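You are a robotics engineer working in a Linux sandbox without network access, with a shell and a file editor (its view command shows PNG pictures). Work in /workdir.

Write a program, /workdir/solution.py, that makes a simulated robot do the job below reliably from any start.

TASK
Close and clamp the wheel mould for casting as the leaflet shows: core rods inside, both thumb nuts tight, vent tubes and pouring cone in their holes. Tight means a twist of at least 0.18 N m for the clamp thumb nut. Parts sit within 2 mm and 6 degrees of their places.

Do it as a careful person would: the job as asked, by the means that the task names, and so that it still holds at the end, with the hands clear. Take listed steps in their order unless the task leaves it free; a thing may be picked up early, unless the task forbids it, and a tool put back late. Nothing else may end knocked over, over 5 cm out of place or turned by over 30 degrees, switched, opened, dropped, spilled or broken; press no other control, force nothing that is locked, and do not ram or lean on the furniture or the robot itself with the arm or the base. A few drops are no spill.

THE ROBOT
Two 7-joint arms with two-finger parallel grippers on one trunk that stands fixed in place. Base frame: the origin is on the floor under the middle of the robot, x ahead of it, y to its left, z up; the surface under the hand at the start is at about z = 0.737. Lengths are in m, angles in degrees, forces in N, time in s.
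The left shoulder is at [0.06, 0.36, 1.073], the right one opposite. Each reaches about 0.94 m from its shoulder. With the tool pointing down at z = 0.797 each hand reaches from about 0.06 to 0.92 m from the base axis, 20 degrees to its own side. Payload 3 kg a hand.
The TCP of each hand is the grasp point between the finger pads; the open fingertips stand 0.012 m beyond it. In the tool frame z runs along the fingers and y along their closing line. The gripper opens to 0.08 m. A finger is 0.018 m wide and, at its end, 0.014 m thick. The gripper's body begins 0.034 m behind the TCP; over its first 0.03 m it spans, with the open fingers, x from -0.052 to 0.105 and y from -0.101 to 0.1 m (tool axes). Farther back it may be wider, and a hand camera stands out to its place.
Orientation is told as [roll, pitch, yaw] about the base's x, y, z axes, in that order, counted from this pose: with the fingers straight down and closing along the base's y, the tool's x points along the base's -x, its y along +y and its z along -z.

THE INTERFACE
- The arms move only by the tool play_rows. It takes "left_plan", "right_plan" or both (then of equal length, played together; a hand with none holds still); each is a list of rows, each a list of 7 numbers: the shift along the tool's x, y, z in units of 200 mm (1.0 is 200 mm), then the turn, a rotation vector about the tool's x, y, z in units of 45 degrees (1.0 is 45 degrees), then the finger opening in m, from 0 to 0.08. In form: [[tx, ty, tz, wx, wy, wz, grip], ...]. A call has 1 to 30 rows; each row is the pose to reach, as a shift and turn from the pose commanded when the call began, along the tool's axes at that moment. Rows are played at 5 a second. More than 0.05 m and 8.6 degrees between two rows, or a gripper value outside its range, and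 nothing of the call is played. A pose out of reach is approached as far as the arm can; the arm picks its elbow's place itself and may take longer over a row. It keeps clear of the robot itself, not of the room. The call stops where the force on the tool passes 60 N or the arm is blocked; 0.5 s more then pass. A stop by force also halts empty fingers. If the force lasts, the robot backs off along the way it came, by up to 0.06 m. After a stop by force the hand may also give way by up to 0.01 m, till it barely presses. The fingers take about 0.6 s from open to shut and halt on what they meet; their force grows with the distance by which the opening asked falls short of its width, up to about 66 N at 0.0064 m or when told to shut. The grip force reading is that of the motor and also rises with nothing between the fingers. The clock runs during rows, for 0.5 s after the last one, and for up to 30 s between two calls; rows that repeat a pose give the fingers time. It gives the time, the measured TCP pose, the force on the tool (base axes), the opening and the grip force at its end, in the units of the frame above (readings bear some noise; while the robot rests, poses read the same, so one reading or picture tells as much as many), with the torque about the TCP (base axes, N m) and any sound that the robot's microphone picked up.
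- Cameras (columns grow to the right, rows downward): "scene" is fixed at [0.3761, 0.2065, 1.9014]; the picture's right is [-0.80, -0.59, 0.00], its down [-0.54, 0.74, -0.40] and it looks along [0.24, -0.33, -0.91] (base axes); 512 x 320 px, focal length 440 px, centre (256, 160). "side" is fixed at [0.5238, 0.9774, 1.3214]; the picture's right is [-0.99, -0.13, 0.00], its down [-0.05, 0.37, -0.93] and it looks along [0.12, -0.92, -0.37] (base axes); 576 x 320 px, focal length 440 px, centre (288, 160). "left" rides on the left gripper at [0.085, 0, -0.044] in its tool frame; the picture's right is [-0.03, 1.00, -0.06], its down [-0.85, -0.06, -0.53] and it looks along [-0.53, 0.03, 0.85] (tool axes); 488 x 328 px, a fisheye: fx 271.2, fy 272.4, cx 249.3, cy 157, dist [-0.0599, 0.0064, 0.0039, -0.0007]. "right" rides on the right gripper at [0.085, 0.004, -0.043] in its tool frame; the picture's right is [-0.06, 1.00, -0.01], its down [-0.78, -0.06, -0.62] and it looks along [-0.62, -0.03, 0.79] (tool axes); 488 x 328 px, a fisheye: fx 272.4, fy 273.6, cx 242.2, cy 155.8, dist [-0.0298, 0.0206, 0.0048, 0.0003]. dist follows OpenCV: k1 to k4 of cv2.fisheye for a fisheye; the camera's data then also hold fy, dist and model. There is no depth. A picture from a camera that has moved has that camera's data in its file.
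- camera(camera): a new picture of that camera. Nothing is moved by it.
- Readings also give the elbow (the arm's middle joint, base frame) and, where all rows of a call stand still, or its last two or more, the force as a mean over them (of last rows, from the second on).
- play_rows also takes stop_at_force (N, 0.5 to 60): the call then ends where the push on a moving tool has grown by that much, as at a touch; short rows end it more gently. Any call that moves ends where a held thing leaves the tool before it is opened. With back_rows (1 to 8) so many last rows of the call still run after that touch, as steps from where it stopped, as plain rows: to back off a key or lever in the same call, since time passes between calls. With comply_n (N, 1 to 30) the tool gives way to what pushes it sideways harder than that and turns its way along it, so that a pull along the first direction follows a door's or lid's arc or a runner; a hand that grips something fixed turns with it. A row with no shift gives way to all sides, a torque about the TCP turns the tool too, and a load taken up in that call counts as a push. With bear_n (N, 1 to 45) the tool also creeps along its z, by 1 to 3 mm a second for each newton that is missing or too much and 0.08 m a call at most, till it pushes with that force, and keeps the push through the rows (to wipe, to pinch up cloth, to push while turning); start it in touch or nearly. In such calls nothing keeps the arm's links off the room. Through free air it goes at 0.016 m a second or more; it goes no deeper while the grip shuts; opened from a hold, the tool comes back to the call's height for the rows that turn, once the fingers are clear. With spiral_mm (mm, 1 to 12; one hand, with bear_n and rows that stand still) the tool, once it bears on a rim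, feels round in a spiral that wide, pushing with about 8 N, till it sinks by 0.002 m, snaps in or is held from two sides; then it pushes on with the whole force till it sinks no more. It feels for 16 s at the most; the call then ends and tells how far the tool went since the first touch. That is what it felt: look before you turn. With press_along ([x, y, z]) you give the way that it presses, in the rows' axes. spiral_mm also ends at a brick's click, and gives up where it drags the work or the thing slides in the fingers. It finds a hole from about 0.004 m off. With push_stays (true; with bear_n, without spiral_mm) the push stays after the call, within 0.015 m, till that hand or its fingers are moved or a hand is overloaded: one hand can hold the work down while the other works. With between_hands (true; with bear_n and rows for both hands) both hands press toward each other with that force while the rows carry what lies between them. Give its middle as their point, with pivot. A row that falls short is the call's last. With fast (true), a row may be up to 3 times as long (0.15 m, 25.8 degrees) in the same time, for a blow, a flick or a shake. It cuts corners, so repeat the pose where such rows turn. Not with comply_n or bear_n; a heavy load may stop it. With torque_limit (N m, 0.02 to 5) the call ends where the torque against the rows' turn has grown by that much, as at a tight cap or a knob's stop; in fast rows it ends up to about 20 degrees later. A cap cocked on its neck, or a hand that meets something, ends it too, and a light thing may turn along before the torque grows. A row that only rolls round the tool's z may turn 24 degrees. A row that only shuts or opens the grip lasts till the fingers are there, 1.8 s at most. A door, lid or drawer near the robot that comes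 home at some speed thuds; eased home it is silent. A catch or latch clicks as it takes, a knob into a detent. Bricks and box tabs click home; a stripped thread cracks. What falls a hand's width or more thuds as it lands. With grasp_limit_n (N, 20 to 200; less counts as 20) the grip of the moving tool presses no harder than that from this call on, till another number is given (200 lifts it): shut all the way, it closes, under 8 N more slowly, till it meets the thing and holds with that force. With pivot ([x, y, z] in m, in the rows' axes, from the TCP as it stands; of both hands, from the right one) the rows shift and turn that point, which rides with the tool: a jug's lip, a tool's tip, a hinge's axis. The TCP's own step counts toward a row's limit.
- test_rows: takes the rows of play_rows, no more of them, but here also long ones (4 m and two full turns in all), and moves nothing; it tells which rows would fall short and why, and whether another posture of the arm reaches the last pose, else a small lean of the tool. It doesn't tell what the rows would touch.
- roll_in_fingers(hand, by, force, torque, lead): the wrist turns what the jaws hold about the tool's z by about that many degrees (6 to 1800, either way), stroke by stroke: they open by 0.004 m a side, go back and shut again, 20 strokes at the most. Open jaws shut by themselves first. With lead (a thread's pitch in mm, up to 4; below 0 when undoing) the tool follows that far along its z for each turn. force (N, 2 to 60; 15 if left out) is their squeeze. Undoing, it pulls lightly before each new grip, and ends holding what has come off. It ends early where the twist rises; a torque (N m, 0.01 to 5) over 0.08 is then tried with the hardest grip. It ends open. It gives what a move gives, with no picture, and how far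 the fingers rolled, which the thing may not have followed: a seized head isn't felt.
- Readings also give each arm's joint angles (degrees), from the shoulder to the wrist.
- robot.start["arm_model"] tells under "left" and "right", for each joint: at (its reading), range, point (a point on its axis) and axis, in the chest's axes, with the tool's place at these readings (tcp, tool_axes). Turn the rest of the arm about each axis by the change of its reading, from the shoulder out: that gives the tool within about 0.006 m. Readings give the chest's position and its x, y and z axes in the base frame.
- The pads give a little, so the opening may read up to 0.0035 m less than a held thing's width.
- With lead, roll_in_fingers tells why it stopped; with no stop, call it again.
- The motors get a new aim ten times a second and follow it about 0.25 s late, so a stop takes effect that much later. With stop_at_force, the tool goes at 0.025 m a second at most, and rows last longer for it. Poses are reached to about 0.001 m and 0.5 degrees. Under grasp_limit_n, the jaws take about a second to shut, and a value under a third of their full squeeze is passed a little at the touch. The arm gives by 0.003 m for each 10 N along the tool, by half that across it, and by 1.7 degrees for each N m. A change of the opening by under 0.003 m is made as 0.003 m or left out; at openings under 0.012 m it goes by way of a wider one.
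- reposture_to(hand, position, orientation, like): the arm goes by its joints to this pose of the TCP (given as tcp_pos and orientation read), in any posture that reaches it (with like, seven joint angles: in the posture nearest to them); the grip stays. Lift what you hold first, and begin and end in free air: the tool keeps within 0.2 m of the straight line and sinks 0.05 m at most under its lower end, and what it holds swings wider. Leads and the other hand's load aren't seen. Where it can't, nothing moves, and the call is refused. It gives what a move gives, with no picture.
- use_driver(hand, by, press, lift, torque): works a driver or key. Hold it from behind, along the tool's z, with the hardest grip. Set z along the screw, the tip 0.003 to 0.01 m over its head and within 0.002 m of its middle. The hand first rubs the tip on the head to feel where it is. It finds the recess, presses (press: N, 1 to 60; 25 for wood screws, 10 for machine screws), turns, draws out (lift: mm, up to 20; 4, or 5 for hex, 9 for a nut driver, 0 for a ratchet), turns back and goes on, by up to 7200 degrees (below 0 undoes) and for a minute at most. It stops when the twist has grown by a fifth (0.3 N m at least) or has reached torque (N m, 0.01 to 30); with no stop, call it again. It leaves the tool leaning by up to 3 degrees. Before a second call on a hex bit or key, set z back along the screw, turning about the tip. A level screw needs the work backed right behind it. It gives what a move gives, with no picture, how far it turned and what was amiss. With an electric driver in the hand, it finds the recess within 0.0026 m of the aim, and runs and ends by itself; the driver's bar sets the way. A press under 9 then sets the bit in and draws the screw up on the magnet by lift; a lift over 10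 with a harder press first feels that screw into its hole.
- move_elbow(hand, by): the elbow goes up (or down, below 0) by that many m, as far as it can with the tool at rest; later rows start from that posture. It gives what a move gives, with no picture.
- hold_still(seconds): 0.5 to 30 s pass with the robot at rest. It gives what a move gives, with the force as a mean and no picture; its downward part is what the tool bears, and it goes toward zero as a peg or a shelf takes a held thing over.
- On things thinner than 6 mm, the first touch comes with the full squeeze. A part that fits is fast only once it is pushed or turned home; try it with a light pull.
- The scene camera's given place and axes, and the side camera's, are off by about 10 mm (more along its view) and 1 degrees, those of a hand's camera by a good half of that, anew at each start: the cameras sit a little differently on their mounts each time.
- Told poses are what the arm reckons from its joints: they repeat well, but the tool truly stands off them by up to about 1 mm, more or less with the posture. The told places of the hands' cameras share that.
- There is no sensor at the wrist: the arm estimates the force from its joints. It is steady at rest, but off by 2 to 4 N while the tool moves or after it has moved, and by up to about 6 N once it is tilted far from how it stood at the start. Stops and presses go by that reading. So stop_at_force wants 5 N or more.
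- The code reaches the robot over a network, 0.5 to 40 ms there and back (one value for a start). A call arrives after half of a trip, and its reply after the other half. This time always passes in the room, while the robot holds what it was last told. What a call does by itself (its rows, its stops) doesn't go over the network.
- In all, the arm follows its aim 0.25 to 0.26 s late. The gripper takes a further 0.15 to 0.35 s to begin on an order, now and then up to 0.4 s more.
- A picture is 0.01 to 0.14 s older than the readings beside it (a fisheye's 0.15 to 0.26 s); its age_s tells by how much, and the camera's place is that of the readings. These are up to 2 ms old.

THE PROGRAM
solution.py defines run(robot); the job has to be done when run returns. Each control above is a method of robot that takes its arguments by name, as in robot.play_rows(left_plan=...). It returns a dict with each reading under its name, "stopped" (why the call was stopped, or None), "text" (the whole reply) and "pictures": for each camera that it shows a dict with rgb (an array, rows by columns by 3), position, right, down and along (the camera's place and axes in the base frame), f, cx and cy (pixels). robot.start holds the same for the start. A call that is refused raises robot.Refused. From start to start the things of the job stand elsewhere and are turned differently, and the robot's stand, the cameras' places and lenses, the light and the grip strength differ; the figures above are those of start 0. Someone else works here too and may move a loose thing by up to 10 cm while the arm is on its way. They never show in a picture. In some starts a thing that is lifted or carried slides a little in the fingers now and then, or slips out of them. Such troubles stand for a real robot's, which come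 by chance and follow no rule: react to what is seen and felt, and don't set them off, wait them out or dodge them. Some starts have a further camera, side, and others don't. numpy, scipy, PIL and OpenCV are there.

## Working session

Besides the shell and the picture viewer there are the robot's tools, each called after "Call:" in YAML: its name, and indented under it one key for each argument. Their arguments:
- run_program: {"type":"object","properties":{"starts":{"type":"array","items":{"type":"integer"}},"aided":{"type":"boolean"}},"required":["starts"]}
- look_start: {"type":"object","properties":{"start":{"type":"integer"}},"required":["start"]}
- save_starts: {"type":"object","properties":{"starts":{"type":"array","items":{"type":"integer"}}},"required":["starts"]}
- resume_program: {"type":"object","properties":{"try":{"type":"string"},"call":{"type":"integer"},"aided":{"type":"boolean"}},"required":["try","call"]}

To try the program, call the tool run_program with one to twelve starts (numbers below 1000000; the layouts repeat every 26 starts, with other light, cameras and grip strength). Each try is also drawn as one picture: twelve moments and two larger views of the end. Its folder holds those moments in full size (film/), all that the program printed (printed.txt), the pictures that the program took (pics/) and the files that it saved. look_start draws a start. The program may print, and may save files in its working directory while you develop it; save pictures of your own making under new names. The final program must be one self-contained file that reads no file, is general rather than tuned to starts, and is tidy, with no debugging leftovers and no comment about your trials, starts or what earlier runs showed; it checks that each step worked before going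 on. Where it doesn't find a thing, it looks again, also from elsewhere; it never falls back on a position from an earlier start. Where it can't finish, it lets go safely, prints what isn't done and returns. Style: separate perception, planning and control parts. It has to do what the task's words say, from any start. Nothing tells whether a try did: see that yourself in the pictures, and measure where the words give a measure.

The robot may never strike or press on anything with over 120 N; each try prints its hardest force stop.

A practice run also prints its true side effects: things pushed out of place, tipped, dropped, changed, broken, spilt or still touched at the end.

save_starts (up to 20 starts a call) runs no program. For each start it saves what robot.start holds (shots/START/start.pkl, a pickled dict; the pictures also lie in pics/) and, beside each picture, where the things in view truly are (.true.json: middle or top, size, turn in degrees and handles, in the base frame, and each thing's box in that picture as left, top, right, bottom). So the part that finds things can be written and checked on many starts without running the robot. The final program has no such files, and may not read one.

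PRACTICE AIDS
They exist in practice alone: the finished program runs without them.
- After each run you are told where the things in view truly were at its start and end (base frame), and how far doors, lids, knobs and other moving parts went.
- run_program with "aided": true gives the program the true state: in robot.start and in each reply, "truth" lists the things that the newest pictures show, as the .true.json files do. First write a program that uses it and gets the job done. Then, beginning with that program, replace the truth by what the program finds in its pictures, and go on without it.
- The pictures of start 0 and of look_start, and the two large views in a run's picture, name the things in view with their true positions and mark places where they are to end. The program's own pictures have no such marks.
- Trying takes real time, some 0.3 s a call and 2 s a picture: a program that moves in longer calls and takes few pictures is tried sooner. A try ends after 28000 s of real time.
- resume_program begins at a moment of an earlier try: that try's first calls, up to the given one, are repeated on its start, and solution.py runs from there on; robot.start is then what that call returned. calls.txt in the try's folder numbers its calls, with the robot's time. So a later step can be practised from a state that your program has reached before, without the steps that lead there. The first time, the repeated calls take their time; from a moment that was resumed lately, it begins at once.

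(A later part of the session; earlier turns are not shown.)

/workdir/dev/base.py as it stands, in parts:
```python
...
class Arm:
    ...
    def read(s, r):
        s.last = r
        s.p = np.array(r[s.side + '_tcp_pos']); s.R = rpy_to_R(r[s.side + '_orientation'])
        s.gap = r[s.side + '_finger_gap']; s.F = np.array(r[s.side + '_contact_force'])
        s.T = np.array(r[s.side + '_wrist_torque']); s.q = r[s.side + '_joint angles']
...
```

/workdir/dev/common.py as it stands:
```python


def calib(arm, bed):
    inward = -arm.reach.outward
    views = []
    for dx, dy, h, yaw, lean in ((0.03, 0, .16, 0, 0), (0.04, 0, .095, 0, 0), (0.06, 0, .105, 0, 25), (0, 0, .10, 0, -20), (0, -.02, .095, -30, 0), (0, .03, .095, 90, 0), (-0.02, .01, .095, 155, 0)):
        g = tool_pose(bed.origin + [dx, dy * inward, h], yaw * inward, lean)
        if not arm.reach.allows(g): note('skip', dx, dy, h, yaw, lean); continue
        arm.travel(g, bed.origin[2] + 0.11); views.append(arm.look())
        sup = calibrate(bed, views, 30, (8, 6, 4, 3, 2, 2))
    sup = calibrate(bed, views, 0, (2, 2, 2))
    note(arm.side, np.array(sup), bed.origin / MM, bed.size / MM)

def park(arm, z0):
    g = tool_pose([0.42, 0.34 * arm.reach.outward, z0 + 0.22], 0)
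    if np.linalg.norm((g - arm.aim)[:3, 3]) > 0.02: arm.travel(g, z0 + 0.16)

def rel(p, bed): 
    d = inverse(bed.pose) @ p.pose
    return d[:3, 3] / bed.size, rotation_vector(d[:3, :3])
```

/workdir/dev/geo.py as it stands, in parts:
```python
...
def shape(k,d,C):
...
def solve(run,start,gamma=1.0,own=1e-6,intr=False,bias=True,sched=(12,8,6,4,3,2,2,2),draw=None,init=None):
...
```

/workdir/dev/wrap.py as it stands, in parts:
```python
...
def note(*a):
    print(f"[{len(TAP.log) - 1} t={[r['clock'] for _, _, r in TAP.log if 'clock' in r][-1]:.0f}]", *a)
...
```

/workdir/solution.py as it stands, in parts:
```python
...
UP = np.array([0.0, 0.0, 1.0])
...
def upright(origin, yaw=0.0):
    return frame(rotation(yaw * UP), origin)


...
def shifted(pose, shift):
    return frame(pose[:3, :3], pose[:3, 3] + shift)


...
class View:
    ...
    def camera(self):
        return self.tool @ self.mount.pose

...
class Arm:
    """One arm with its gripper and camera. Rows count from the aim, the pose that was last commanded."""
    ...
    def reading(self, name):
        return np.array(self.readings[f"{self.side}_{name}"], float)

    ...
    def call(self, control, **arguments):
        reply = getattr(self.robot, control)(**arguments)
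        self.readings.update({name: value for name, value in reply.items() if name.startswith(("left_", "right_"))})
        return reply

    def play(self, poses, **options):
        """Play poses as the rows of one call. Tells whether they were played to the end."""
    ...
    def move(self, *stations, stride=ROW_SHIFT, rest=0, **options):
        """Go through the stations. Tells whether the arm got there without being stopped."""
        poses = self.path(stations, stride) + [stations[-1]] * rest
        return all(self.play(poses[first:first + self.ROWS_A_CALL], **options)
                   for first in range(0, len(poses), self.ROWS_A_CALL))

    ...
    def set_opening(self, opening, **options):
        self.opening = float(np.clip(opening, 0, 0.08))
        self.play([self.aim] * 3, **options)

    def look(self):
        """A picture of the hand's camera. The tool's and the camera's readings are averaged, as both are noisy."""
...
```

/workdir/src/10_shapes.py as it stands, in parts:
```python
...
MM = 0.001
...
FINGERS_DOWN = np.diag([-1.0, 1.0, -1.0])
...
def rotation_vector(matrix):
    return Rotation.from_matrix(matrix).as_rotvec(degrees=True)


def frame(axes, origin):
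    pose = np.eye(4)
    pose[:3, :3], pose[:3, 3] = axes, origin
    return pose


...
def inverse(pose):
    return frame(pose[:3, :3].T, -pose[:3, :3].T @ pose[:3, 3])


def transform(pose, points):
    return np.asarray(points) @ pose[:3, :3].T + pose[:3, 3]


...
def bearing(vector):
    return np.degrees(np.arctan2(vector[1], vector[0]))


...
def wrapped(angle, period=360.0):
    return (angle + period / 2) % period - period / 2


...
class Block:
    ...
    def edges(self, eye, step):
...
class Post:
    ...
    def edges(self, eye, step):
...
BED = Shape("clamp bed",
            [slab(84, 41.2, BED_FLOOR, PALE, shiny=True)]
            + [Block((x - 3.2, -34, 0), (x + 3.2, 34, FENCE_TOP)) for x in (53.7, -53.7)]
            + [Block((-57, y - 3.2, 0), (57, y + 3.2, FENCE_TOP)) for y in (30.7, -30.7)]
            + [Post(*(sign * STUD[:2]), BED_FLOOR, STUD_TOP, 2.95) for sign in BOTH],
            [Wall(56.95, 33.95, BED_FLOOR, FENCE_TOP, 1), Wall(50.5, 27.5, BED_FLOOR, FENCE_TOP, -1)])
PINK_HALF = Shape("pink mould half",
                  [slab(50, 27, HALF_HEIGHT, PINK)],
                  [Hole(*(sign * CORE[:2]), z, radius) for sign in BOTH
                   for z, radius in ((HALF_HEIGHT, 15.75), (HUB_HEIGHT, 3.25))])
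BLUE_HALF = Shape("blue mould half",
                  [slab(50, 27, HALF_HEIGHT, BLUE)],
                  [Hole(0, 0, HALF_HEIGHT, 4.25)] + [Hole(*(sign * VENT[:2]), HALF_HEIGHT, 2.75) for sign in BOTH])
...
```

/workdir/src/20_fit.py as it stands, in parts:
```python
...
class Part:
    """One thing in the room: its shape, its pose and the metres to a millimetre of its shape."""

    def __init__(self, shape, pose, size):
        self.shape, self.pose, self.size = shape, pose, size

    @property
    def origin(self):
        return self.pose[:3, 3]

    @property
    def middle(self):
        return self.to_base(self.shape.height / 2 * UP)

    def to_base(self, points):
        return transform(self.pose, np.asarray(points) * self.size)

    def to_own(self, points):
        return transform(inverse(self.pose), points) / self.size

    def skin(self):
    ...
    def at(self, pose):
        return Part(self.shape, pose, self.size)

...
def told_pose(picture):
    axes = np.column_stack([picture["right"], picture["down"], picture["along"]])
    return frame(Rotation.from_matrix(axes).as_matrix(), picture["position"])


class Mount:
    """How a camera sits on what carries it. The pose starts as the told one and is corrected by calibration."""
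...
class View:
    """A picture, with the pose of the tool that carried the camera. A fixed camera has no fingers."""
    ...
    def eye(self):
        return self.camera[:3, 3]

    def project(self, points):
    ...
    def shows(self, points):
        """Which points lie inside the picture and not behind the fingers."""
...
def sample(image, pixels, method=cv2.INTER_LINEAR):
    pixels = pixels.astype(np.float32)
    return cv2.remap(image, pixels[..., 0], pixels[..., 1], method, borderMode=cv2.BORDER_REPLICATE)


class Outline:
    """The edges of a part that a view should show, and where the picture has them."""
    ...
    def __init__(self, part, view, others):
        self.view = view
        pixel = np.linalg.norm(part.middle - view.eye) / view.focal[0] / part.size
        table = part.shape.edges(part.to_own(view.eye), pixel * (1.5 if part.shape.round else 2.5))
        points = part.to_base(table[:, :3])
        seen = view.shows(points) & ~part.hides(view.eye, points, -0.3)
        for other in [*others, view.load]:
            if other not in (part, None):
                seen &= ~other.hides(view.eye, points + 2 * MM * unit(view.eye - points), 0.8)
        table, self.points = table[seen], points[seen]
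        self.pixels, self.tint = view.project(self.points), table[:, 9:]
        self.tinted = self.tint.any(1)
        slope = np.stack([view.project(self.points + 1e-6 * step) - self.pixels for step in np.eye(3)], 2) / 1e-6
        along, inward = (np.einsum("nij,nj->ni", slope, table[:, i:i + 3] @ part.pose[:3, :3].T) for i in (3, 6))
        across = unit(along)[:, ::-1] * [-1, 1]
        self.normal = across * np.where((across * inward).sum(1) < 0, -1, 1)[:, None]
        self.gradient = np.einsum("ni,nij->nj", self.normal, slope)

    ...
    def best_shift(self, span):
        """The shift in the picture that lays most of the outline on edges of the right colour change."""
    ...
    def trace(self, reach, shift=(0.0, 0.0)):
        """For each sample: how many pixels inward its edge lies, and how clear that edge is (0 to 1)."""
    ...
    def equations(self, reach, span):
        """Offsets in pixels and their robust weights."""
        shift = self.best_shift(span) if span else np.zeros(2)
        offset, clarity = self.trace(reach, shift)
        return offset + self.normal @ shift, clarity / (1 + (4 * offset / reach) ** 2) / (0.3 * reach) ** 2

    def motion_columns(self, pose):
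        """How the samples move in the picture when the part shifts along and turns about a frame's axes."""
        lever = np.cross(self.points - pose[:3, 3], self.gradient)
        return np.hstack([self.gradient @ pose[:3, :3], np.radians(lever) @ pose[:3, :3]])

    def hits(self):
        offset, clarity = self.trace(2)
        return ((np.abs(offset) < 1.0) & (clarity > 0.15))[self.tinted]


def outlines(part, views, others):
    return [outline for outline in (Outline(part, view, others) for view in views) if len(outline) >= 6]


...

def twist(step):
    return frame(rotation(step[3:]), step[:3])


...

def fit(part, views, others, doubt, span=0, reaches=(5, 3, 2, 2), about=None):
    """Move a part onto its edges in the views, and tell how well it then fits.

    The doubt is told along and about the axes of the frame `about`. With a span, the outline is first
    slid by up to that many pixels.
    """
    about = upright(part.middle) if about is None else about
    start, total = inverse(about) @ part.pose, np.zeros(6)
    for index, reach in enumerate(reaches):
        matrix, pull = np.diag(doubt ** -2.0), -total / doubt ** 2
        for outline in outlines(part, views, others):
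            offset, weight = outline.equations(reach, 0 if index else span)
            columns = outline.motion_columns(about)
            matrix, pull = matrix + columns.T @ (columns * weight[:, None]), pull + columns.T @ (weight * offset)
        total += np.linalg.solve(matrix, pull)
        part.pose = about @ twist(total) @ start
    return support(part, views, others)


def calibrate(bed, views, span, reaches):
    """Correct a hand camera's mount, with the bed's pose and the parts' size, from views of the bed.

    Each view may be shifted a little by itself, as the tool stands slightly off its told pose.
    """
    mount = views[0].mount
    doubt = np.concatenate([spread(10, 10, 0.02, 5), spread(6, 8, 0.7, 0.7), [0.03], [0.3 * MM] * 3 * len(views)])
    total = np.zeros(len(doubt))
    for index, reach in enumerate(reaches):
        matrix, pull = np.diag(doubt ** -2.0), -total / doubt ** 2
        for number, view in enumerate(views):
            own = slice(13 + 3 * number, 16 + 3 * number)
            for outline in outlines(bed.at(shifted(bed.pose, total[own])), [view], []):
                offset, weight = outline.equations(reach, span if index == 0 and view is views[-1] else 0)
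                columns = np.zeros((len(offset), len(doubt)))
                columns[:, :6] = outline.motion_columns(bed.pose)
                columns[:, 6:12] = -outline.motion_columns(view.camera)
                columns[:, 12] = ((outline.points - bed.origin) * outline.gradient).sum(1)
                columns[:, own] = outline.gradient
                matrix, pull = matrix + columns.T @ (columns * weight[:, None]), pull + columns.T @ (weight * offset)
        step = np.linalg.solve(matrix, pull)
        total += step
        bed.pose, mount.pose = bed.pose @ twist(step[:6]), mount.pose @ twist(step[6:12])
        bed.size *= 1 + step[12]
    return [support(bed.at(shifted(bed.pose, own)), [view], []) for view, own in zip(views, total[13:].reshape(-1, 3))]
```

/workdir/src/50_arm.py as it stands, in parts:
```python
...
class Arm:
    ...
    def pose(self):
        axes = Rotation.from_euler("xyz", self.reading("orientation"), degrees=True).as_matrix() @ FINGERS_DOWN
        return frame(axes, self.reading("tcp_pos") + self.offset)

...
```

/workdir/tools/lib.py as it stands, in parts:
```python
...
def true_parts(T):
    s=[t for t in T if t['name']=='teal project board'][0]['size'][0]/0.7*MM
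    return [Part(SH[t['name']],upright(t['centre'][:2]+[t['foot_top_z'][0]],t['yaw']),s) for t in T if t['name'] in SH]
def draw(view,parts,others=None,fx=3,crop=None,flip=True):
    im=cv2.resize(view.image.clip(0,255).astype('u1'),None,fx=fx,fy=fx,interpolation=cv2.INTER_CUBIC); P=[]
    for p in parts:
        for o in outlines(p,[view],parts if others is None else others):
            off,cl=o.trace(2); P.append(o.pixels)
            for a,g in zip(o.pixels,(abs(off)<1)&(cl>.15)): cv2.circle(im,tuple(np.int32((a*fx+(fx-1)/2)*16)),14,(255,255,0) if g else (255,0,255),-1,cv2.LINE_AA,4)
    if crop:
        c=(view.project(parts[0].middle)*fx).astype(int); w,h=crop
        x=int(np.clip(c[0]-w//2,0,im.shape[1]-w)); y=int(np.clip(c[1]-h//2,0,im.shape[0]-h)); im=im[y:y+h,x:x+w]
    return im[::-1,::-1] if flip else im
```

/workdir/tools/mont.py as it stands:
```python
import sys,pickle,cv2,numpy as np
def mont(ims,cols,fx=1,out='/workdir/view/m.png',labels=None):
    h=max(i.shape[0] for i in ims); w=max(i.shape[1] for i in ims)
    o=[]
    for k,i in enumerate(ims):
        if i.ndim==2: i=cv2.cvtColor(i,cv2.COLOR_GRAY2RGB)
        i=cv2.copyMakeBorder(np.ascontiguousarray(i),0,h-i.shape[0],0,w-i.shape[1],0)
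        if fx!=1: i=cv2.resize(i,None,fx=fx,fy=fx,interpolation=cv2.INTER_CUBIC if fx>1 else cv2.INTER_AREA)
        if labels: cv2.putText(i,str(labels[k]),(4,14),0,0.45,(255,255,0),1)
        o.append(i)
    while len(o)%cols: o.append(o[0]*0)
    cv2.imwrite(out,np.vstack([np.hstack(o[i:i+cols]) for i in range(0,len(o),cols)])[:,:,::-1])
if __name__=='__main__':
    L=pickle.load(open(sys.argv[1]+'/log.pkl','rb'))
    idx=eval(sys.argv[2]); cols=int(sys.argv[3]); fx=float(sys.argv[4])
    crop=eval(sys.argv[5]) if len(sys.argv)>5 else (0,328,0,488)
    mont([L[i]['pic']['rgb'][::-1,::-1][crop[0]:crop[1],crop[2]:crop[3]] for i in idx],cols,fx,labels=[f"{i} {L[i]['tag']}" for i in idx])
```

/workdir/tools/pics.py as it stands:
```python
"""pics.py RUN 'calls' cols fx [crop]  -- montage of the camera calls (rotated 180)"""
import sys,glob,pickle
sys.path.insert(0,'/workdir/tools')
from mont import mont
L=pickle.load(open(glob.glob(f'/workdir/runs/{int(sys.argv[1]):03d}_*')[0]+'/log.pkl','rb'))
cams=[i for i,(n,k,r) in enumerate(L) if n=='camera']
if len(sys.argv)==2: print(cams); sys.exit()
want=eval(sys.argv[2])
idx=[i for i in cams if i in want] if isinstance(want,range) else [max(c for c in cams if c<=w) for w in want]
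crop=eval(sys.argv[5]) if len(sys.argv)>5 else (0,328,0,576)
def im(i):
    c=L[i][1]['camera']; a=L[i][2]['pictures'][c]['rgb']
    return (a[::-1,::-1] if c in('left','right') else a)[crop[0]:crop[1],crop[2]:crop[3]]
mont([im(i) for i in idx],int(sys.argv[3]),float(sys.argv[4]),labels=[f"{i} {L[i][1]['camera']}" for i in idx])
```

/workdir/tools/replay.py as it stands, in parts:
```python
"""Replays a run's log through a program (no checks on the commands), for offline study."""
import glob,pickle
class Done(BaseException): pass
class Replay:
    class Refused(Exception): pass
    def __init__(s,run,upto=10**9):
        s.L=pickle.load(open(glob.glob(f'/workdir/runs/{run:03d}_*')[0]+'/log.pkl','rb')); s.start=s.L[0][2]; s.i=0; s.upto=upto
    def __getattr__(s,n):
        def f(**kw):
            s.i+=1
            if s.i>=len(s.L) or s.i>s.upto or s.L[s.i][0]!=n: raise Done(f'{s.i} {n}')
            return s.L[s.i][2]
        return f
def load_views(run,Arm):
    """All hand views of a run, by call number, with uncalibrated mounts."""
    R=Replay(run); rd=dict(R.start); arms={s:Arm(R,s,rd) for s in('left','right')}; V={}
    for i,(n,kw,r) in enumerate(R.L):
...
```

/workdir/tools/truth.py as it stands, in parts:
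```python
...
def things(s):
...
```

```bash
cd /workdir && python - <<'E'
import pickle,numpy as np
L=pickle.load(open('/workdir/runs/017_start24/log.pkl','rb'))
print([(L[i][2]['right_finger_gap'],L[i][2]['right_gripper_force']) for i in list(range(67,70))+list(range(96,114))])
print(L[113][2]['text'][-900:])
E
python tools/pics.py 17 '[60,64,65,66]' 2 1.1
```

```text
[(0.0251, 31.9), (0.0251, 32.4), (0.0251, 32.2), (0.0248, 32.3), (0.0251, 31.8), (0.0246, 32.2), (0.0251, 32.0), (0.0246, 32.0), (0.0251, 31.9), (0.0246, 32.0), (0.0251, 31.7), (0.0359, 0.1), (0.0359, 0.1), (0.0246, 32.0), (0.0251, 31.5), (0.0246, 31.7), (0.0251, 32.2), (0.0246, 32.0), (0.0251, 31.2), (0.0246, 32.5), (0.0251, 31.5)]
clock: 512.7
left_tcp_pos: [0.5947, 0.048, 0.8059]
left_orientation: [0.1, -30.0, -90.3]
left_contact_force: [0.5, -0.1, 2.8]
left_wrist_torque: [-0.1, 0.03, -0.55]
left_finger_gap: 0.0478
left_gripper_force: 32.0
left_joint angles: [-28.9, 56.1, 52.5, 117.7, -35.1, 20.0, -51.3]
left_elbow: [0.3459, 0.4431, 1.2068]
right_tcp_pos: [0.5939, -0.0788, 0.8138]
right_orientation: [0.1, -0.2, -1.8]
right_contact_force: [-0.9, 2.4, 1.8]
right_wrist_torque: [-0.13, 0.04, -0.09]
right_finger_gap: 0.0251
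right_gripper_force: 31.5
right_joint angles: [13.1, 32.9, 14.5, 114.9, -14.3, 33.7, 39.1]
right_elbow: [0.2882, -0.2861, 1.2951]
right joints allow a turn about the tool's z of: [120.0, -280.0]
chest position: [-0.0001, 0.0, 1.073]
chest axes: [[1.0, 0.0, 0.0001], [0.0, 1.0, -0.0001], [-0.0001, 0.0001, 1.0]]Traceback (most recent call last):
  File "/workdir/tools/pics.py", line 9, in <module>
    idx=[i for i in cams if i in want] if isinstance(want,range) else [max(c for c in cams if c<=w) for w in want]
                                                                       ~~~^^^^^^^^^^^^^^^^^^^^^^^^^
ValueError: max() iterable argument is empty
```

View /workdir/view/m.png

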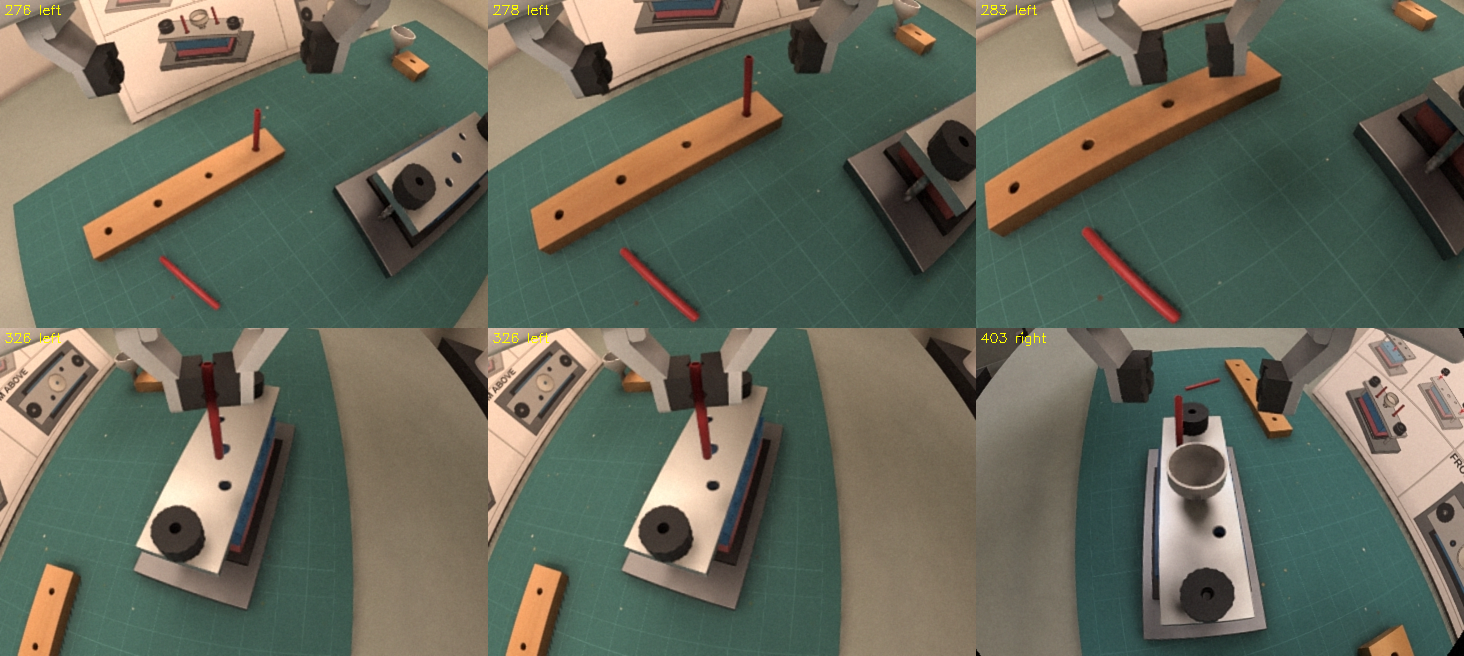

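```bash
cd /workdir && tail -3 runs/017_start24/calls.txt; cat > dev/ex9.py <<'E'


def run(robot):
    rd = dict(robot.start); L, R = Arm(robot, 'left', rd), Arm(robot, 'right', rd)
    def st():
        n = min([t for t in TAP.truth if 'nut' in t['name']], key=lambda t: -t['centre'][2]); b = [t for t in TAP.truth if 'bed' in t['name']][0]
        return n['centre'], n['yaw'], b['centre'][:2], b['yaw']
    def roll(A, by, dz, step=22, **kw):
        n = int(abs(by) / step) + 1
        return A.play([A.aim @ upright((0, 0, dz * k), by * k) for k in np.linspace(0, 1, n + 1)[1:]], **kw)
    for lim in (20, 30, 60, 200):
        R.set_opening(0.036); roll(R, 10, 0, grasp_limit_n=lim); roll(R, -10, 0); R.set_opening(0); R.set_opening(0); note(lim, R.gap, R.reading('gripper_force'))
    def series(tag, n=10, by=8):
        T = []
        for k in range(n): roll(R, by, 0); T.append([R.reading('wrist_torque')[2], L.reading('wrist_torque')[2], L.reading('contact_force')[0]])
        note(tag, np.array(T)[:, 0], np.mean(T, 0), *st())
    series('grip'); R.set_opening(0.036); series('open'); roll(R, -160, 0)
    R.set_opening(0); roll(R, 160, 0); note('fast', R.reading('wrist_torque'), *st()); R.set_opening(0.036); roll(R, -160, 0)
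    R.move(shifted(R.aim, -0.002 * UP)); R.set_opening(0); series('lower'); R.set_opening(0.036); roll(R, -80, 0)
    R.move(shifted(R.aim, 0.005 * UP)); R.set_opening(0); series('higher'); R.set_opening(0.036); roll(R, -80, 0); R.move(shifted(R.aim, -0.003 * UP))
    for tq in (0.25, 0.4, 0.7):
        R.call('roll_in_fingers', hand='right', by=200, force=60, torque=tq); note(tq, *st())
    robot.camera(camera='scene'); robot.camera(camera='side'); L.look(); R.look()
E
cat src/*.py dev/common.py dev/ex9.py dev/wrap.py > solution.py
```

```text
339 514.2 s play_rows
340 516.0 s play_rows
341 517.5 s play_rows
```

Call:
resume_program:
  try: "017_start24"
  call: 340
  aided: true

```text
start 24: the program ran to its end; ended at 637 s after 85 calls; force stops 0; side effects: mo plate is still touched; picture: runs/018_start24/film.png
truly, at the start (base frame, m): pink mould half middle [0.581, -0.182, 0.756], turned -61.0 degrees; blue mould half middle [0.547, 0.163, 0.754], turned 148.0 degrees; pressure plate middle [0.693, -0.03, 0.749], turned 78.0 degrees; brass core rod middle [0.68, 0.227, 0.76], turned 94.0 degrees; vent tube middle [0.685, 0.144, 0.773], turned 107.0 degrees; brass core rod middle [0.705, 0.191, 0.762], turned 153.0 degrees; vent tube middle [0.704, 0.101, 0.775], turned -67.0 degrees; pouring cone middle [0.731, -0.162, 0.768], turned -127.0 degrees; clamp thumb nut middle [0.751, 0.09, 0.752], turned 153.0 degrees; clamp thumb nut middle [0.737, -0.306, 0.752], turned 84.0 degrees; clamp bed middle [0.594, -0.013, 0.775], turned -90.0 degrees; teal project board middle [0.639, -0.013, 0.749], turned -90.0 degrees
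truly, at the end (base frame, m): pink mould half middle [0.594, -0.013, 0.766], turned -91.0 degrees; blue mould half middle [0.594, -0.013, 0.782], turned 89.0 degrees; pressure plate middle [0.594, -0.014, 0.795], turned 89.0 degrees; vent tube middle [0.643, 0.201, 0.747], turned 108.0 degrees; vent tube middle [0.704, 0.101, 0.775], turned -67.0 degrees; pouring cone middle [0.731, -0.162, 0.768], turned -127.0 degrees; clamp thumb nut middle [0.593, -0.079, 0.805], turned 34.0 degrees; clamp thumb nut middle [0.737, -0.306, 0.752], turned 84.0 degrees; clamp bed middle [0.594, -0.013, 0.775], turned -91.0 degrees; teal project board middle [0.639, -0.013, 0.749], turned -90.0 degrees; mould leaflet middle [0.907, -0.031, 0.869], turned -91.0 degrees
[5 t=522] 20 0.0246 18.0
[10 t=527] 30 0.0246 32.0
[15 t=533] 60 0.0246 31.4
[20 t=538] 200 0.0246 31.9
[30 t=546] grip [ 0.3   0.06  0.01  0.26  0.36  0.21 -0.04  0.25  0.18  0.07] [ 0.17 -0.34  0.53] [0.594, -0.079, 0.805] 34.0 [0.595, -0.013] -91.0
[41 t=554] open [-0.13 -0.18 -0.14 -0.02 -0.04 -0.15 -0.13 -0.08 -0.12 -0.08] [-0.11 -0.28  0.6 ] [0.594, -0.079, 0.805] 34.0 [0.595, -0.013] -91.0
[44 t=560] fast [-0.33  0.06  0.32] [0.593, -0.079, 0.805] 34.0 [0.594, -0.013] -91.0
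[58 t=573] lower [ 0.37  0.24 -0.02  0.21  0.17  0.1   0.05  0.42  0.21  0.05] [ 0.18 -0.3   1.28] [0.594, -0.079, 0.805] 34.0 [0.595, -0.013] -91.0
[72 t=585] higher [ 0.3   0.14  0.05  0.23  0.29  0.04  0.05  0.28  0.19 -0.02] [ 0.15 -0.31  1.5 ] [0.593, -0.079, 0.805] 34.0 [0.595, -0.013] -91.0
   [76] roll_in_fingers fingers rolled: 2.0 | strokes: 2 | stopped: the twist at the wrist rose to the torque asked for
[76 t=602] 0.25 [0.594, -0.079, 0.805] 34.0 [0.595, -0.013] -91.0
   [77] roll_in_fingers fingers rolled: 29.0 | strokes: 2 | stopped: the twist at the wrist rose to the torque asked for
[77 t=617] 0.4 [0.594, -0.079, 0.805] 34.0 [0.595, -0.013] -91.0
   [78] roll_in_fingers fingers rolled: 200.0 | strokes: 3
[78 t=637] 0.7 [0.593, -0.079, 0.805] 34.0 [0.594, -0.013] -91.0
cpu 0
```

```bash
cd /workdir && python tools/pics.py 18 'range(999)' 2 1.1
```

```text
(no output)
```

View /workdir/view/m.png

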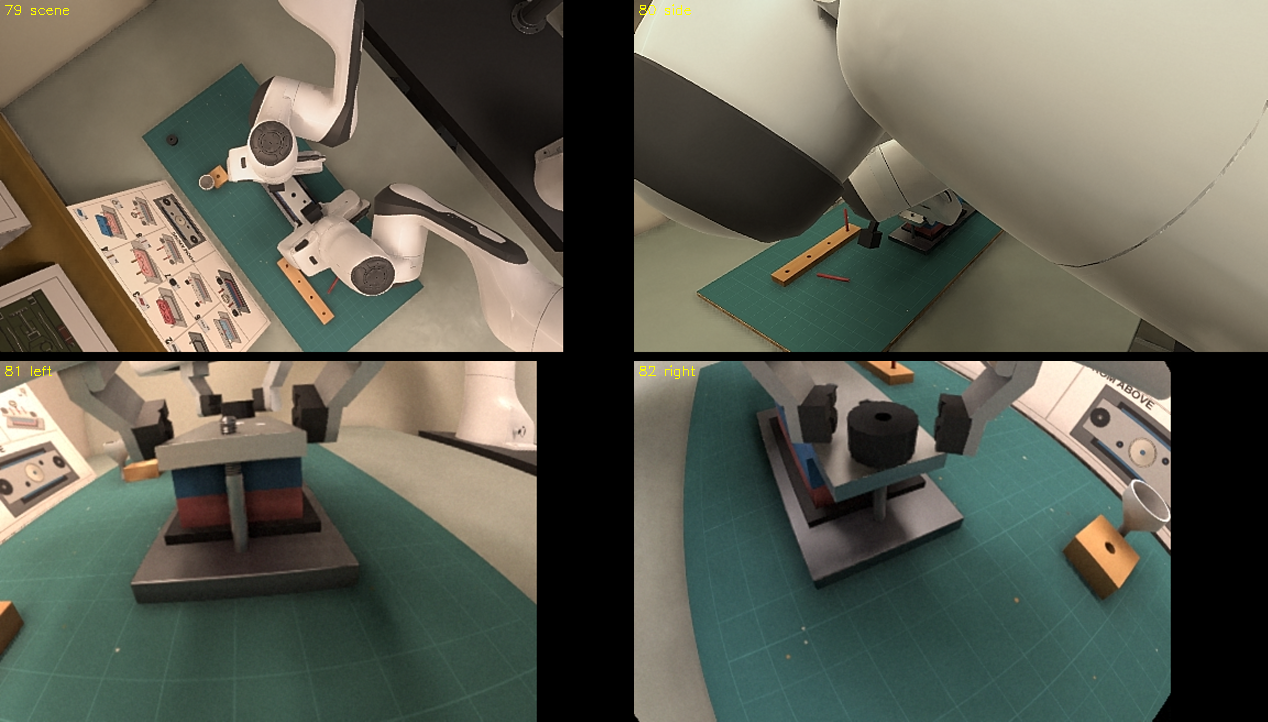

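```bash
cd /workdir && cat > dev/t5.py <<'E'
exec(open('/workdir/tools/lib.py').read())
from replay import *
R,arms,V=load_views(13,Arm)
parts=true_parts(R.start['truth']); bed=[p for p in parts if p.shape is BED][0]
vs=[]
for i in (3,5,7,9,11,13,15):
    vs.append(V[i]); calibrate(bed,vs,30,(8,6,4,3,2,2))
calibrate(bed,vs,0,(2,2,2))
class Sq(Part):
    k=np.ones(3)
    def to_base(s,p): return Part.to_base(s,np.asarray(p)*s.k)
    def to_own(s,p): return Part.to_own(s,p)/s.k
for i,sh,h in ((47,PINK_HALF,[-.43,-.21,19.74]),(49,PINK_HALF,[-.43,-.21,19.74]),(141,BLUE_HALF,[.37,-.19,16.01]),(143,BLUE_HALF,[.37,-.19,16.01])):
    for k in ((1,1,1),(1,.985,1),(1,.975,1),(1,.965,1),(1.005,.975,1),(1.01,.975,1.01)):
        v=V[i]; p=Sq(sh,v.tool@frame(FINGERS_DOWN,np.array(h)*MM),bed.size); p.k=np.array(k)
        s=fit(p,[v],[],np.array([3e-3,3e-3,3e-3,.1,2,1]),reaches=(8,5,3,2,2,2,2),about=v.tool); d=inverse(v.tool)@p.pose
        print(i,k,round(s,2),d[:3,3]/MM-h,rotation_vector(d[:3,:3]@FINGERS_DOWN))
E
python dev/t5.py
```

```text
47 (1, 1, 1) 0.79 [-0.94  0.39  0.87] [-0.05 -0.25 -0.02]
47 (1, 0.985, 1) 0.79 [-0.23  0.33  0.16] [-0.09 -0.04 -0.04]
47 (1, 0.975, 1) 0.79 [ 0.22  0.3  -0.28] [-0.09  0.11 -0.06]
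47 (1, 0.965, 1) 0.77 [ 0.71  0.27 -0.71] [-0.08  0.32 -0.07]
47 (1.005, 0.975, 1) 0.79 [-0.    0.31 -0.2 ] [-0.09  0.22 -0.07]
47 (1.01, 0.975, 1.01) 0.78 [-0.24  0.31  0.07] [-0.09  0.31 -0.07]
49 (1, 1, 1) 0.8 [-0.92  0.34  0.87] [-0.07 -0.27  0.01]
49 (1, 0.985, 1) 0.81 [-0.25  0.29  0.14] [-0.07 -0.11 -0.01]
49 (1, 0.975, 1) 0.8 [ 0.19  0.26 -0.29] [-0.09  0.08 -0.03]
49 (1, 0.965, 1) 0.76 [ 0.71  0.17 -0.68] [-0.08  0.33  0.02]
49 (1.005, 0.975, 1) 0.79 [-0.02  0.25 -0.19] [-0.09  0.19 -0.02]
49 (1.01, 0.975, 1.01) 0.77 [-0.23  0.23  0.09] [-0.09  0.32  0.01]
141 (1, 1, 1) 0.93 [-0.64  0.39  0.84] [-0.08 -0.07  0.07]
141 (1, 0.985, 1) 0.92 [-0.01  0.34  0.15] [-0.09  0.07  0.04]
141 (1, 0.975, 1) 0.87 [ 0.41  0.3  -0.34] [-0.03  0.16  0.01]
141 (1, 0.965, 1) 0.82 [ 0.81  0.26 -0.84] [-0.    0.23 -0.01]
141 (1.005, 0.975, 1) 0.84 [ 0.18  0.3  -0.3 ] [-0.02  0.22  0.  ]
141 (1.01, 0.975, 1.01) 0.81 [-0.11  0.32 -0.08] [-0.01  0.24 -0.02]
143 (1, 1, 1) 0.94 [-0.57  0.34  0.86] [-0.08  0.    0.09]
143 (1, 0.985, 1) 0.95 [0.04 0.28 0.2 ] [-0.09  0.18  0.05]
143 (1, 0.975, 1) 0.87 [ 0.42  0.24 -0.3 ] [-0.05  0.22  0.03]
143 (1, 0.965, 1) 0.79 [ 0.81  0.2  -0.84] [-0.02  0.24  0.02]
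143 (1.005, 0.975, 1) 0.81 [ 0.19  0.24 -0.26] [-0.04  0.28  0.03]
143 (1.01, 0.975, 1.01) 0.78 [-0.11  0.25 -0.1 ] [-0.02  0.25  0.02]
```

```bash
cd /workdir && cat > dev/t6.py <<'E'
exec(open('/workdir/tools/lib.py').read())
from truth import things
ims=[]
for s in range(40):
    d=pickle.load(open(f'shots/{s}/start.pkl','rb')); T=things(s); b=[t for t in T if 'board' in t['name']][0]
    P=upright(b['centre'][:2]+[b['foot_top_z'][0]+.008],b['yaw'])
    out=[]
    for c,p in d['pictures'].items():
        v=View(p,Mount(told_pose(p)),np.eye(4))
        def col(xs,ys):
            g=transform(P,np.array([[x*b['size'][0]/2,y*b['size'][1]/2,0] for x in xs for y in ys])); g=g[v.shows(g)]
            if len(g)<20: return np.full(2,np.nan)
            a=np.log(sample(v.image,v.project(g)[None])[0]+8); return a[:,1]-a[:,0]
        q=col(np.linspace(-.9,.9,30),np.linspace(-.85,.85,15)); o=col([-1.3,-1.2,-1.1,1.1,1.2,1.3],np.linspace(-1.2,1,15))
        out.append(f"{c[:2]} {np.percentile(q,60):.2f}/{np.median(o):.2f}")
    print(s,*out,end=' | ' if s%2==0 else '\n')
E
python dev/t6.py
```

```text
0 sc 0.37/-0.13 ri 0.44/-0.07 le 0.31/-0.18 si 0.39/-0.10 | 1 sc 0.33/-0.09 ri 0.33/-0.05 le 0.47/0.04 si 0.31/-0.06
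2 sc 0.32/-0.12 ri 0.41/-0.04 le 0.33/-0.14 si 0.24/-0.15 | 3 sc 0.46/-0.07 ri 0.40/-0.08 le 0.43/-0.09 si 0.46/-0.07
4 sc 0.32/-0.08 ri 0.32/-0.07 le 0.23/-0.12 si 0.26/-0.11 | 5 sc 0.40/-0.00 ri 0.39/-0.02 le 0.37/-0.06 si 0.43/-0.03
6 sc 0.38/-0.09 ri 0.40/-0.10 le 0.42/-0.05 si 0.34/-0.12 | 7 sc 0.25/-0.15 ri 0.33/-0.05 le 0.29/-0.08 si 0.35/0.02
8 sc 0.36/-0.10 ri 0.27/-0.16 le 0.29/-0.10 si 0.27/-0.15 | 9 sc 0.37/-0.02 ri 0.32/-0.07 le 0.19/-0.17 si 0.39/-0.00
10 sc 0.29/-0.08 ri 0.35/-0.15 le 0.38/-0.07 si 0.30/-0.16 | 11 sc 0.37/-0.03 ri 0.38/-0.07 le 0.21/-0.20 si 0.43/-0.02
12 sc 0.31/-0.06 ri 0.31/-0.12 le 0.33/-0.06 si 0.23/-0.19 | 13 sc 0.29/-0.12 ri 0.33/-0.10 le 0.30/-0.12 si 0.22/-0.15
14 sc 0.39/-0.08 ri 0.39/-0.08 le 0.45/-0.01 si 0.40/-0.04 | 15 sc 0.37/-0.06 ri 0.29/-0.14 le 0.33/-0.08 si 0.30/-0.07
16 sc 0.36/-0.03 ri 0.32/-0.14 le 0.32/-0.10 si 0.37/-0.07 | 17 sc 0.39/-0.07 ri 0.44/0.01 le 0.39/-0.05 si 0.34/-0.14
18 sc 0.36/-0.12 ri 0.38/-0.10 le 0.31/-0.09 si 0.31/-0.10 | 19 sc 0.48/-0.03 ri 0.39/-0.04 le 0.32/-0.14 si 0.45/-0.02
20 sc 0.30/-0.07 ri 0.39/-0.03 le 0.28/-0.05 si 0.21/-0.13 | 21 sc 0.31/-0.13 ri 0.31/-0.09 le 0.38/-0.05 si 0.32/-0.09
22 sc 0.35/-0.08 ri 0.36/-0.10 le 0.34/-0.07 si 0.42/-0.03 | 23 sc 0.23/-0.16 ri 0.25/-0.16 le 0.32/-0.11 si 0.27/-0.16
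24 sc 0.32/-0.09 ri 0.40/-0.06 le 0.31/-0.10 si 0.42/-0.03 | 25 sc 0.30/-0.08 ri 0.37/-0.11 le 0.25/-0.15 si 0.26/-0.13
26 sc 0.29/-0.11 ri 0.37/-0.01 le 0.30/-0.05 si 0.30/-0.02 | 27 sc 0.38/-0.07 ri 0.35/-0.11 le 0.39/-0.06 si 0.33/-0.08
28 sc 0.39/-0.03 ri 0.44/-0.07 le 0.28/-0.14 si 0.32/-0.11 | 29 sc 0.33/-0.16 ri 0.32/-0.14 le 0.34/-0.15 si 0.27/-0.14
30 sc 0.30/-0.18 ri 0.34/-0.15 le 0.28/-0.25 si 0.42/-0.02 | 31 sc 0.22/-0.14 ri 0.34/-0.07 le 0.19/-0.24 si 0.33/-0.10
32 sc 0.34/-0.04 ri 0.38/-0.06 le 0.33/-0.05 si 0.31/-0.08 | 33 sc 0.24/-0.11 ri 0.23/-0.18 le 0.23/-0.17 si 0.31/-0.17
34 sc 0.38/-0.02 ri 0.34/-0.01 le 0.29/-0.11 si 0.32/-0.08 | 35 sc 0.30/-0.08 ri 0.37/-0.01 le 0.22/-0.12 si 0.25/-0.16
36 sc 0.25/-0.13 ri 0.29/-0.08 le 0.37/-0.01 si 0.29/-0.06 | 37 sc 0.48/-0.03 ri 0.39/-0.11 le 0.37/-0.07 si 0.48/-0.06
38 sc 0.32/-0.16 ri 0.38/-0.12 le 0.41/-0.07 si 0.34/-0.15 | 39 sc 0.41/-0.10 ri 0.40/-0.12 le 0.39/-0.09 si 0.42/-0.10
```

```bash
cd /workdir && python - <<'E'
s=open('src/20_fit.py').read()
s=s.replace('''    """One thing in the room: its shape, its pose and the metres to a millimetre of its shape."""

    def __init__(self, shape, pose, size):
        self.shape, self.pose, self.size = shape, pose, size
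''','''    """One thing in the room: its shape, its pose, the metres to a millimetre of its shape, and any squash."""

    def __init__(self, shape, pose, size, squash=1.0):
        self.shape, self.pose, self.size, self.squash = shape, pose, size, squash
''')
s=s.replace("np.asarray(points) * self.size)","np.asarray(points) * [1, self.squash, 1] * self.size)")
s=s.replace("points) / self.size\n","points) / [1, self.squash, 1] / self.size\n")
s=s.replace("Part(self.shape, pose, self.size)","Part(self.shape, pose, self.size, self.squash)")
s=s.replace('''        table = part.shape.edges(part.to_own(view.eye), pixel * (1.5 if part.shape.round else 2.5))
''','''        self.slack = max(1.0, 0.35 / pixel)
        table = part.shape.edges(part.to_own(view.eye), pixel * (1.5 if part.shape.round else 3))
''')
s=s.replace('''        shift = self.best_shift(span) if span else np.zeros(2)
        offset, clarity''','''        reach, shift = reach * self.slack, self.best_shift(span) if span else np.zeros(2)
        offset, clarity''')
s=s.replace('''self.trace(2)
        return ((np.abs(offset) < 1.0)''','''self.trace(2 * self.slack)
        return ((np.abs(offset) < self.slack)''')
a=s.index('def outlines('); b=s.index('def twist(')
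s=s[:a]+'''def outlines(parts, views, others):
    every = (Outline(part, view, others) for part, view in itertools.product(parts, views))
    return [outline for outline in every if len(outline) >= 6]


def support(parts, views, others):
    """The share of the parts' outlines that the pictures bear out."""
    hits = np.concatenate([np.zeros(4)] + [outline.hits() for outline in outlines(parts, views, others)])
    return float(hits.mean())


'''+s[b:]
a=s.index('def fit('); b=s.index('def calibrate(')
s=s[:a]+'''def fit(parts, views, others, doubt, span=0, reaches=(5, 3, 2, 2), about=None):
    """Move parts, as one body, onto their edges in the views, and tell how well they then fit.

    The doubt is told along and about the axes of the frame `about`. With a span, the outlines are first
    slid by up to that many pixels.
    """
    about = upright(parts[0].middle) if about is None else about
    starts, total = [inverse(about) @ part.pose for part in parts], np.zeros(6)
    for index, reach in enumerate(reaches):
        matrix, pull = np.diag(doubt ** -2.0), -total / doubt ** 2
        for outline in outlines(parts, views, others):
            offset, weight = outline.equations(reach, 0 if index else span)
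            columns = outline.motion_columns(about)
            matrix, pull = matrix + columns.T @ (columns * weight[:, None]), pull + columns.T @ (weight * offset)
        total += np.linalg.solve(matrix, pull)
        for part, start in zip(parts, starts):
            part.pose = about @ twist(total) @ start
    return support(parts, views, others)


'''+s[b:]
s=s.replace("outlines(bed.at(shifted(bed.pose, total[own])), [view], [])","outlines([bed.at(shifted(bed.pose, total[own]))], [view], [])")
s=s.replace("    return [support(bed.at(shifted(bed.pose, own)), [view], []) for view, own in zip(views, total[13:].reshape(-1, 3))]","    return support([bed], views, [])")
open('src/20_fit.py','w').write(s)
s=open('tools/lib.py').read()
s=s.replace("outlines(p,[view]","outlines([p],[view]").replace("off,cl=o.trace(2);","off,cl=o.trace(2*o.slack); off=off/o.slack;")
open('tools/lib.py','w').write(s)
E
cat > src/30_find.py <<'E'


def grid(pose, half_x, half_y, pitch):
    """Points in rows and columns on a level rectangle."""
    x, y = np.meshgrid(*(pitch * np.arange(-(half // pitch), half // pitch + 1) for half in (half_x, half_y)))
    return transform(pose, np.stack([x, y, 0 * x], -1))


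def is_teal(image):
    red, green, blue = np.moveaxis(np.log(cv2.blur(image, (3, 3)) + 8), 2, 0)
    return (green - red > 0.12) & (np.abs(blue - green) < 0.3)


Mat = namedtuple("Mat", "pose half_depth half_length")


def find_mat(views, around):
    """The teal mat, looked for on the level of the pose `around`. Its x points away from the robot."""
    points = grid(around, 0.45, 0.7, 0.004)
    teal = np.zeros(points.shape[:2], bool)
    for view in views:
        shown = view.shows(points.reshape(-1, 3)).reshape(teal.shape)
        teal |= shown & (sample(is_teal(view.image).astype(np.float32), view.project(points)) > 0.5)
    teal = cv2.morphologyEx(teal.astype(np.uint8), cv2.MORPH_OPEN, np.ones((3, 3)))
    count, labels, stats, _ = cv2.connectedComponentsWithStats(cv2.dilate(teal, np.ones((3, 3))))
    if count < 2 or stats[1:, cv2.CC_STAT_AREA].max() < 3000:
        return None
    patch = points[(labels == 1 + stats[1:, cv2.CC_STAT_AREA].argmax()) & (teal > 0)]
    middle, sides, angle = cv2.minAreaRect(patch[:, :2].astype(np.float32))
    yaw = wrapped(angle + 90 * (sides[0] > sides[1]), 180)
    return Mat(upright((*middle, around[2, 3]), yaw), min(sides) / 2, max(sides) / 2)
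E
cat > dev/t6.py <<'E'
exec(open('/workdir/tools/lib.py').read())
from truth import things
for s in range(40):
    d=pickle.load(open(f'shots/{s}/start.pkl','rb')); T=things(s); b=[t for t in T if 'board' in t['name']][0]
    V=[View(p,Mount(told_pose(p)),np.eye(4)) for c,p in d['pictures'].items() if c!='side']
    m=find_mat(V,upright((.65,0,.745)))
    print(s,np.int32((m.pose[:2,3]-b['centre'][:2])/MM),round(wrapped(bearing(m.pose[:3,0])-b['yaw']-90,180),1),np.int32((2*np.array([m.half_length,m.half_depth])-b['size'][:2])/MM),end=' | ' if s%3<2 else '\n')
E
python dev/t6.py
```

```text
0 [ 0 -5] 0.9 [15 11] | 1 [5 3] -0.7 [ 8 23] | 2 [ 6 -9] 0.4 [41 19]
3 [ 4 -8] 0.0 [37 11] | 4 [2 6] -0.5 [29 13] | 5 [ 1 -6] -0.4 [18 33]
6 [ -1 -16] -0.5 [42 15] | 7 [-1 -1] 0.1 [12  4] | 8 [6 1] 0.1 [13 16]
9 [ 7 -1] 0.5 [17 32] | 10 [5 7] -0.3 [27 17] | 11 [2 2] -1.0 [27 25]
12 [-6  0] -1.3 [17 25] | 13 [10 -2] -0.6 [12 12] | 14 [-7 -3] 0.4 [6 2]
15 [ 7 -4] -0.5 [43 31] | 16 [ 0 -2] -0.1 [1 5] | 17 [ 6 -8] -1.0 [37 12]
18 [ 1 -5] -0.7 [21 21] | 19 [10 -1] -0.7 [19 22] | 20 [1 4] -0.9 [19 13]
21 [1 7] -0.2 [2 6] | 22 [-2 14] -0.8 [34 11] | 23 [-1 -1] 0.5 [-7 10]
24 [-4  0] 0.0 [-3 11] | 25 [  2 -10] -0.5 [17 22] | 26 [ 1 -4] -0.7 [21 28]
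27 [-2 -2] -0.1 [ 4 -3] | 28 [0 0] 0.2 [16  7] | 29 [ 21 -10] 0.0 [57 36]
30 [ 6 -5] -0.6 [19 15] | 31 [0 3] -1.0 [11  6] | 32 [2 3] -0.2 [14  7]
33 [  9 -17] -0.7 [31 30] | 34 [3 9] -0.1 [21  5] | 35 [ 9 -6] 0.0 [31 18]
36 [4 0] -0.1 [12 20] | 37 [1 0] 0.1 [3 9] | 38 [11  4] -0.1 [21 13]
39 [ 6 -1] -0.6 [27 17] | 
```

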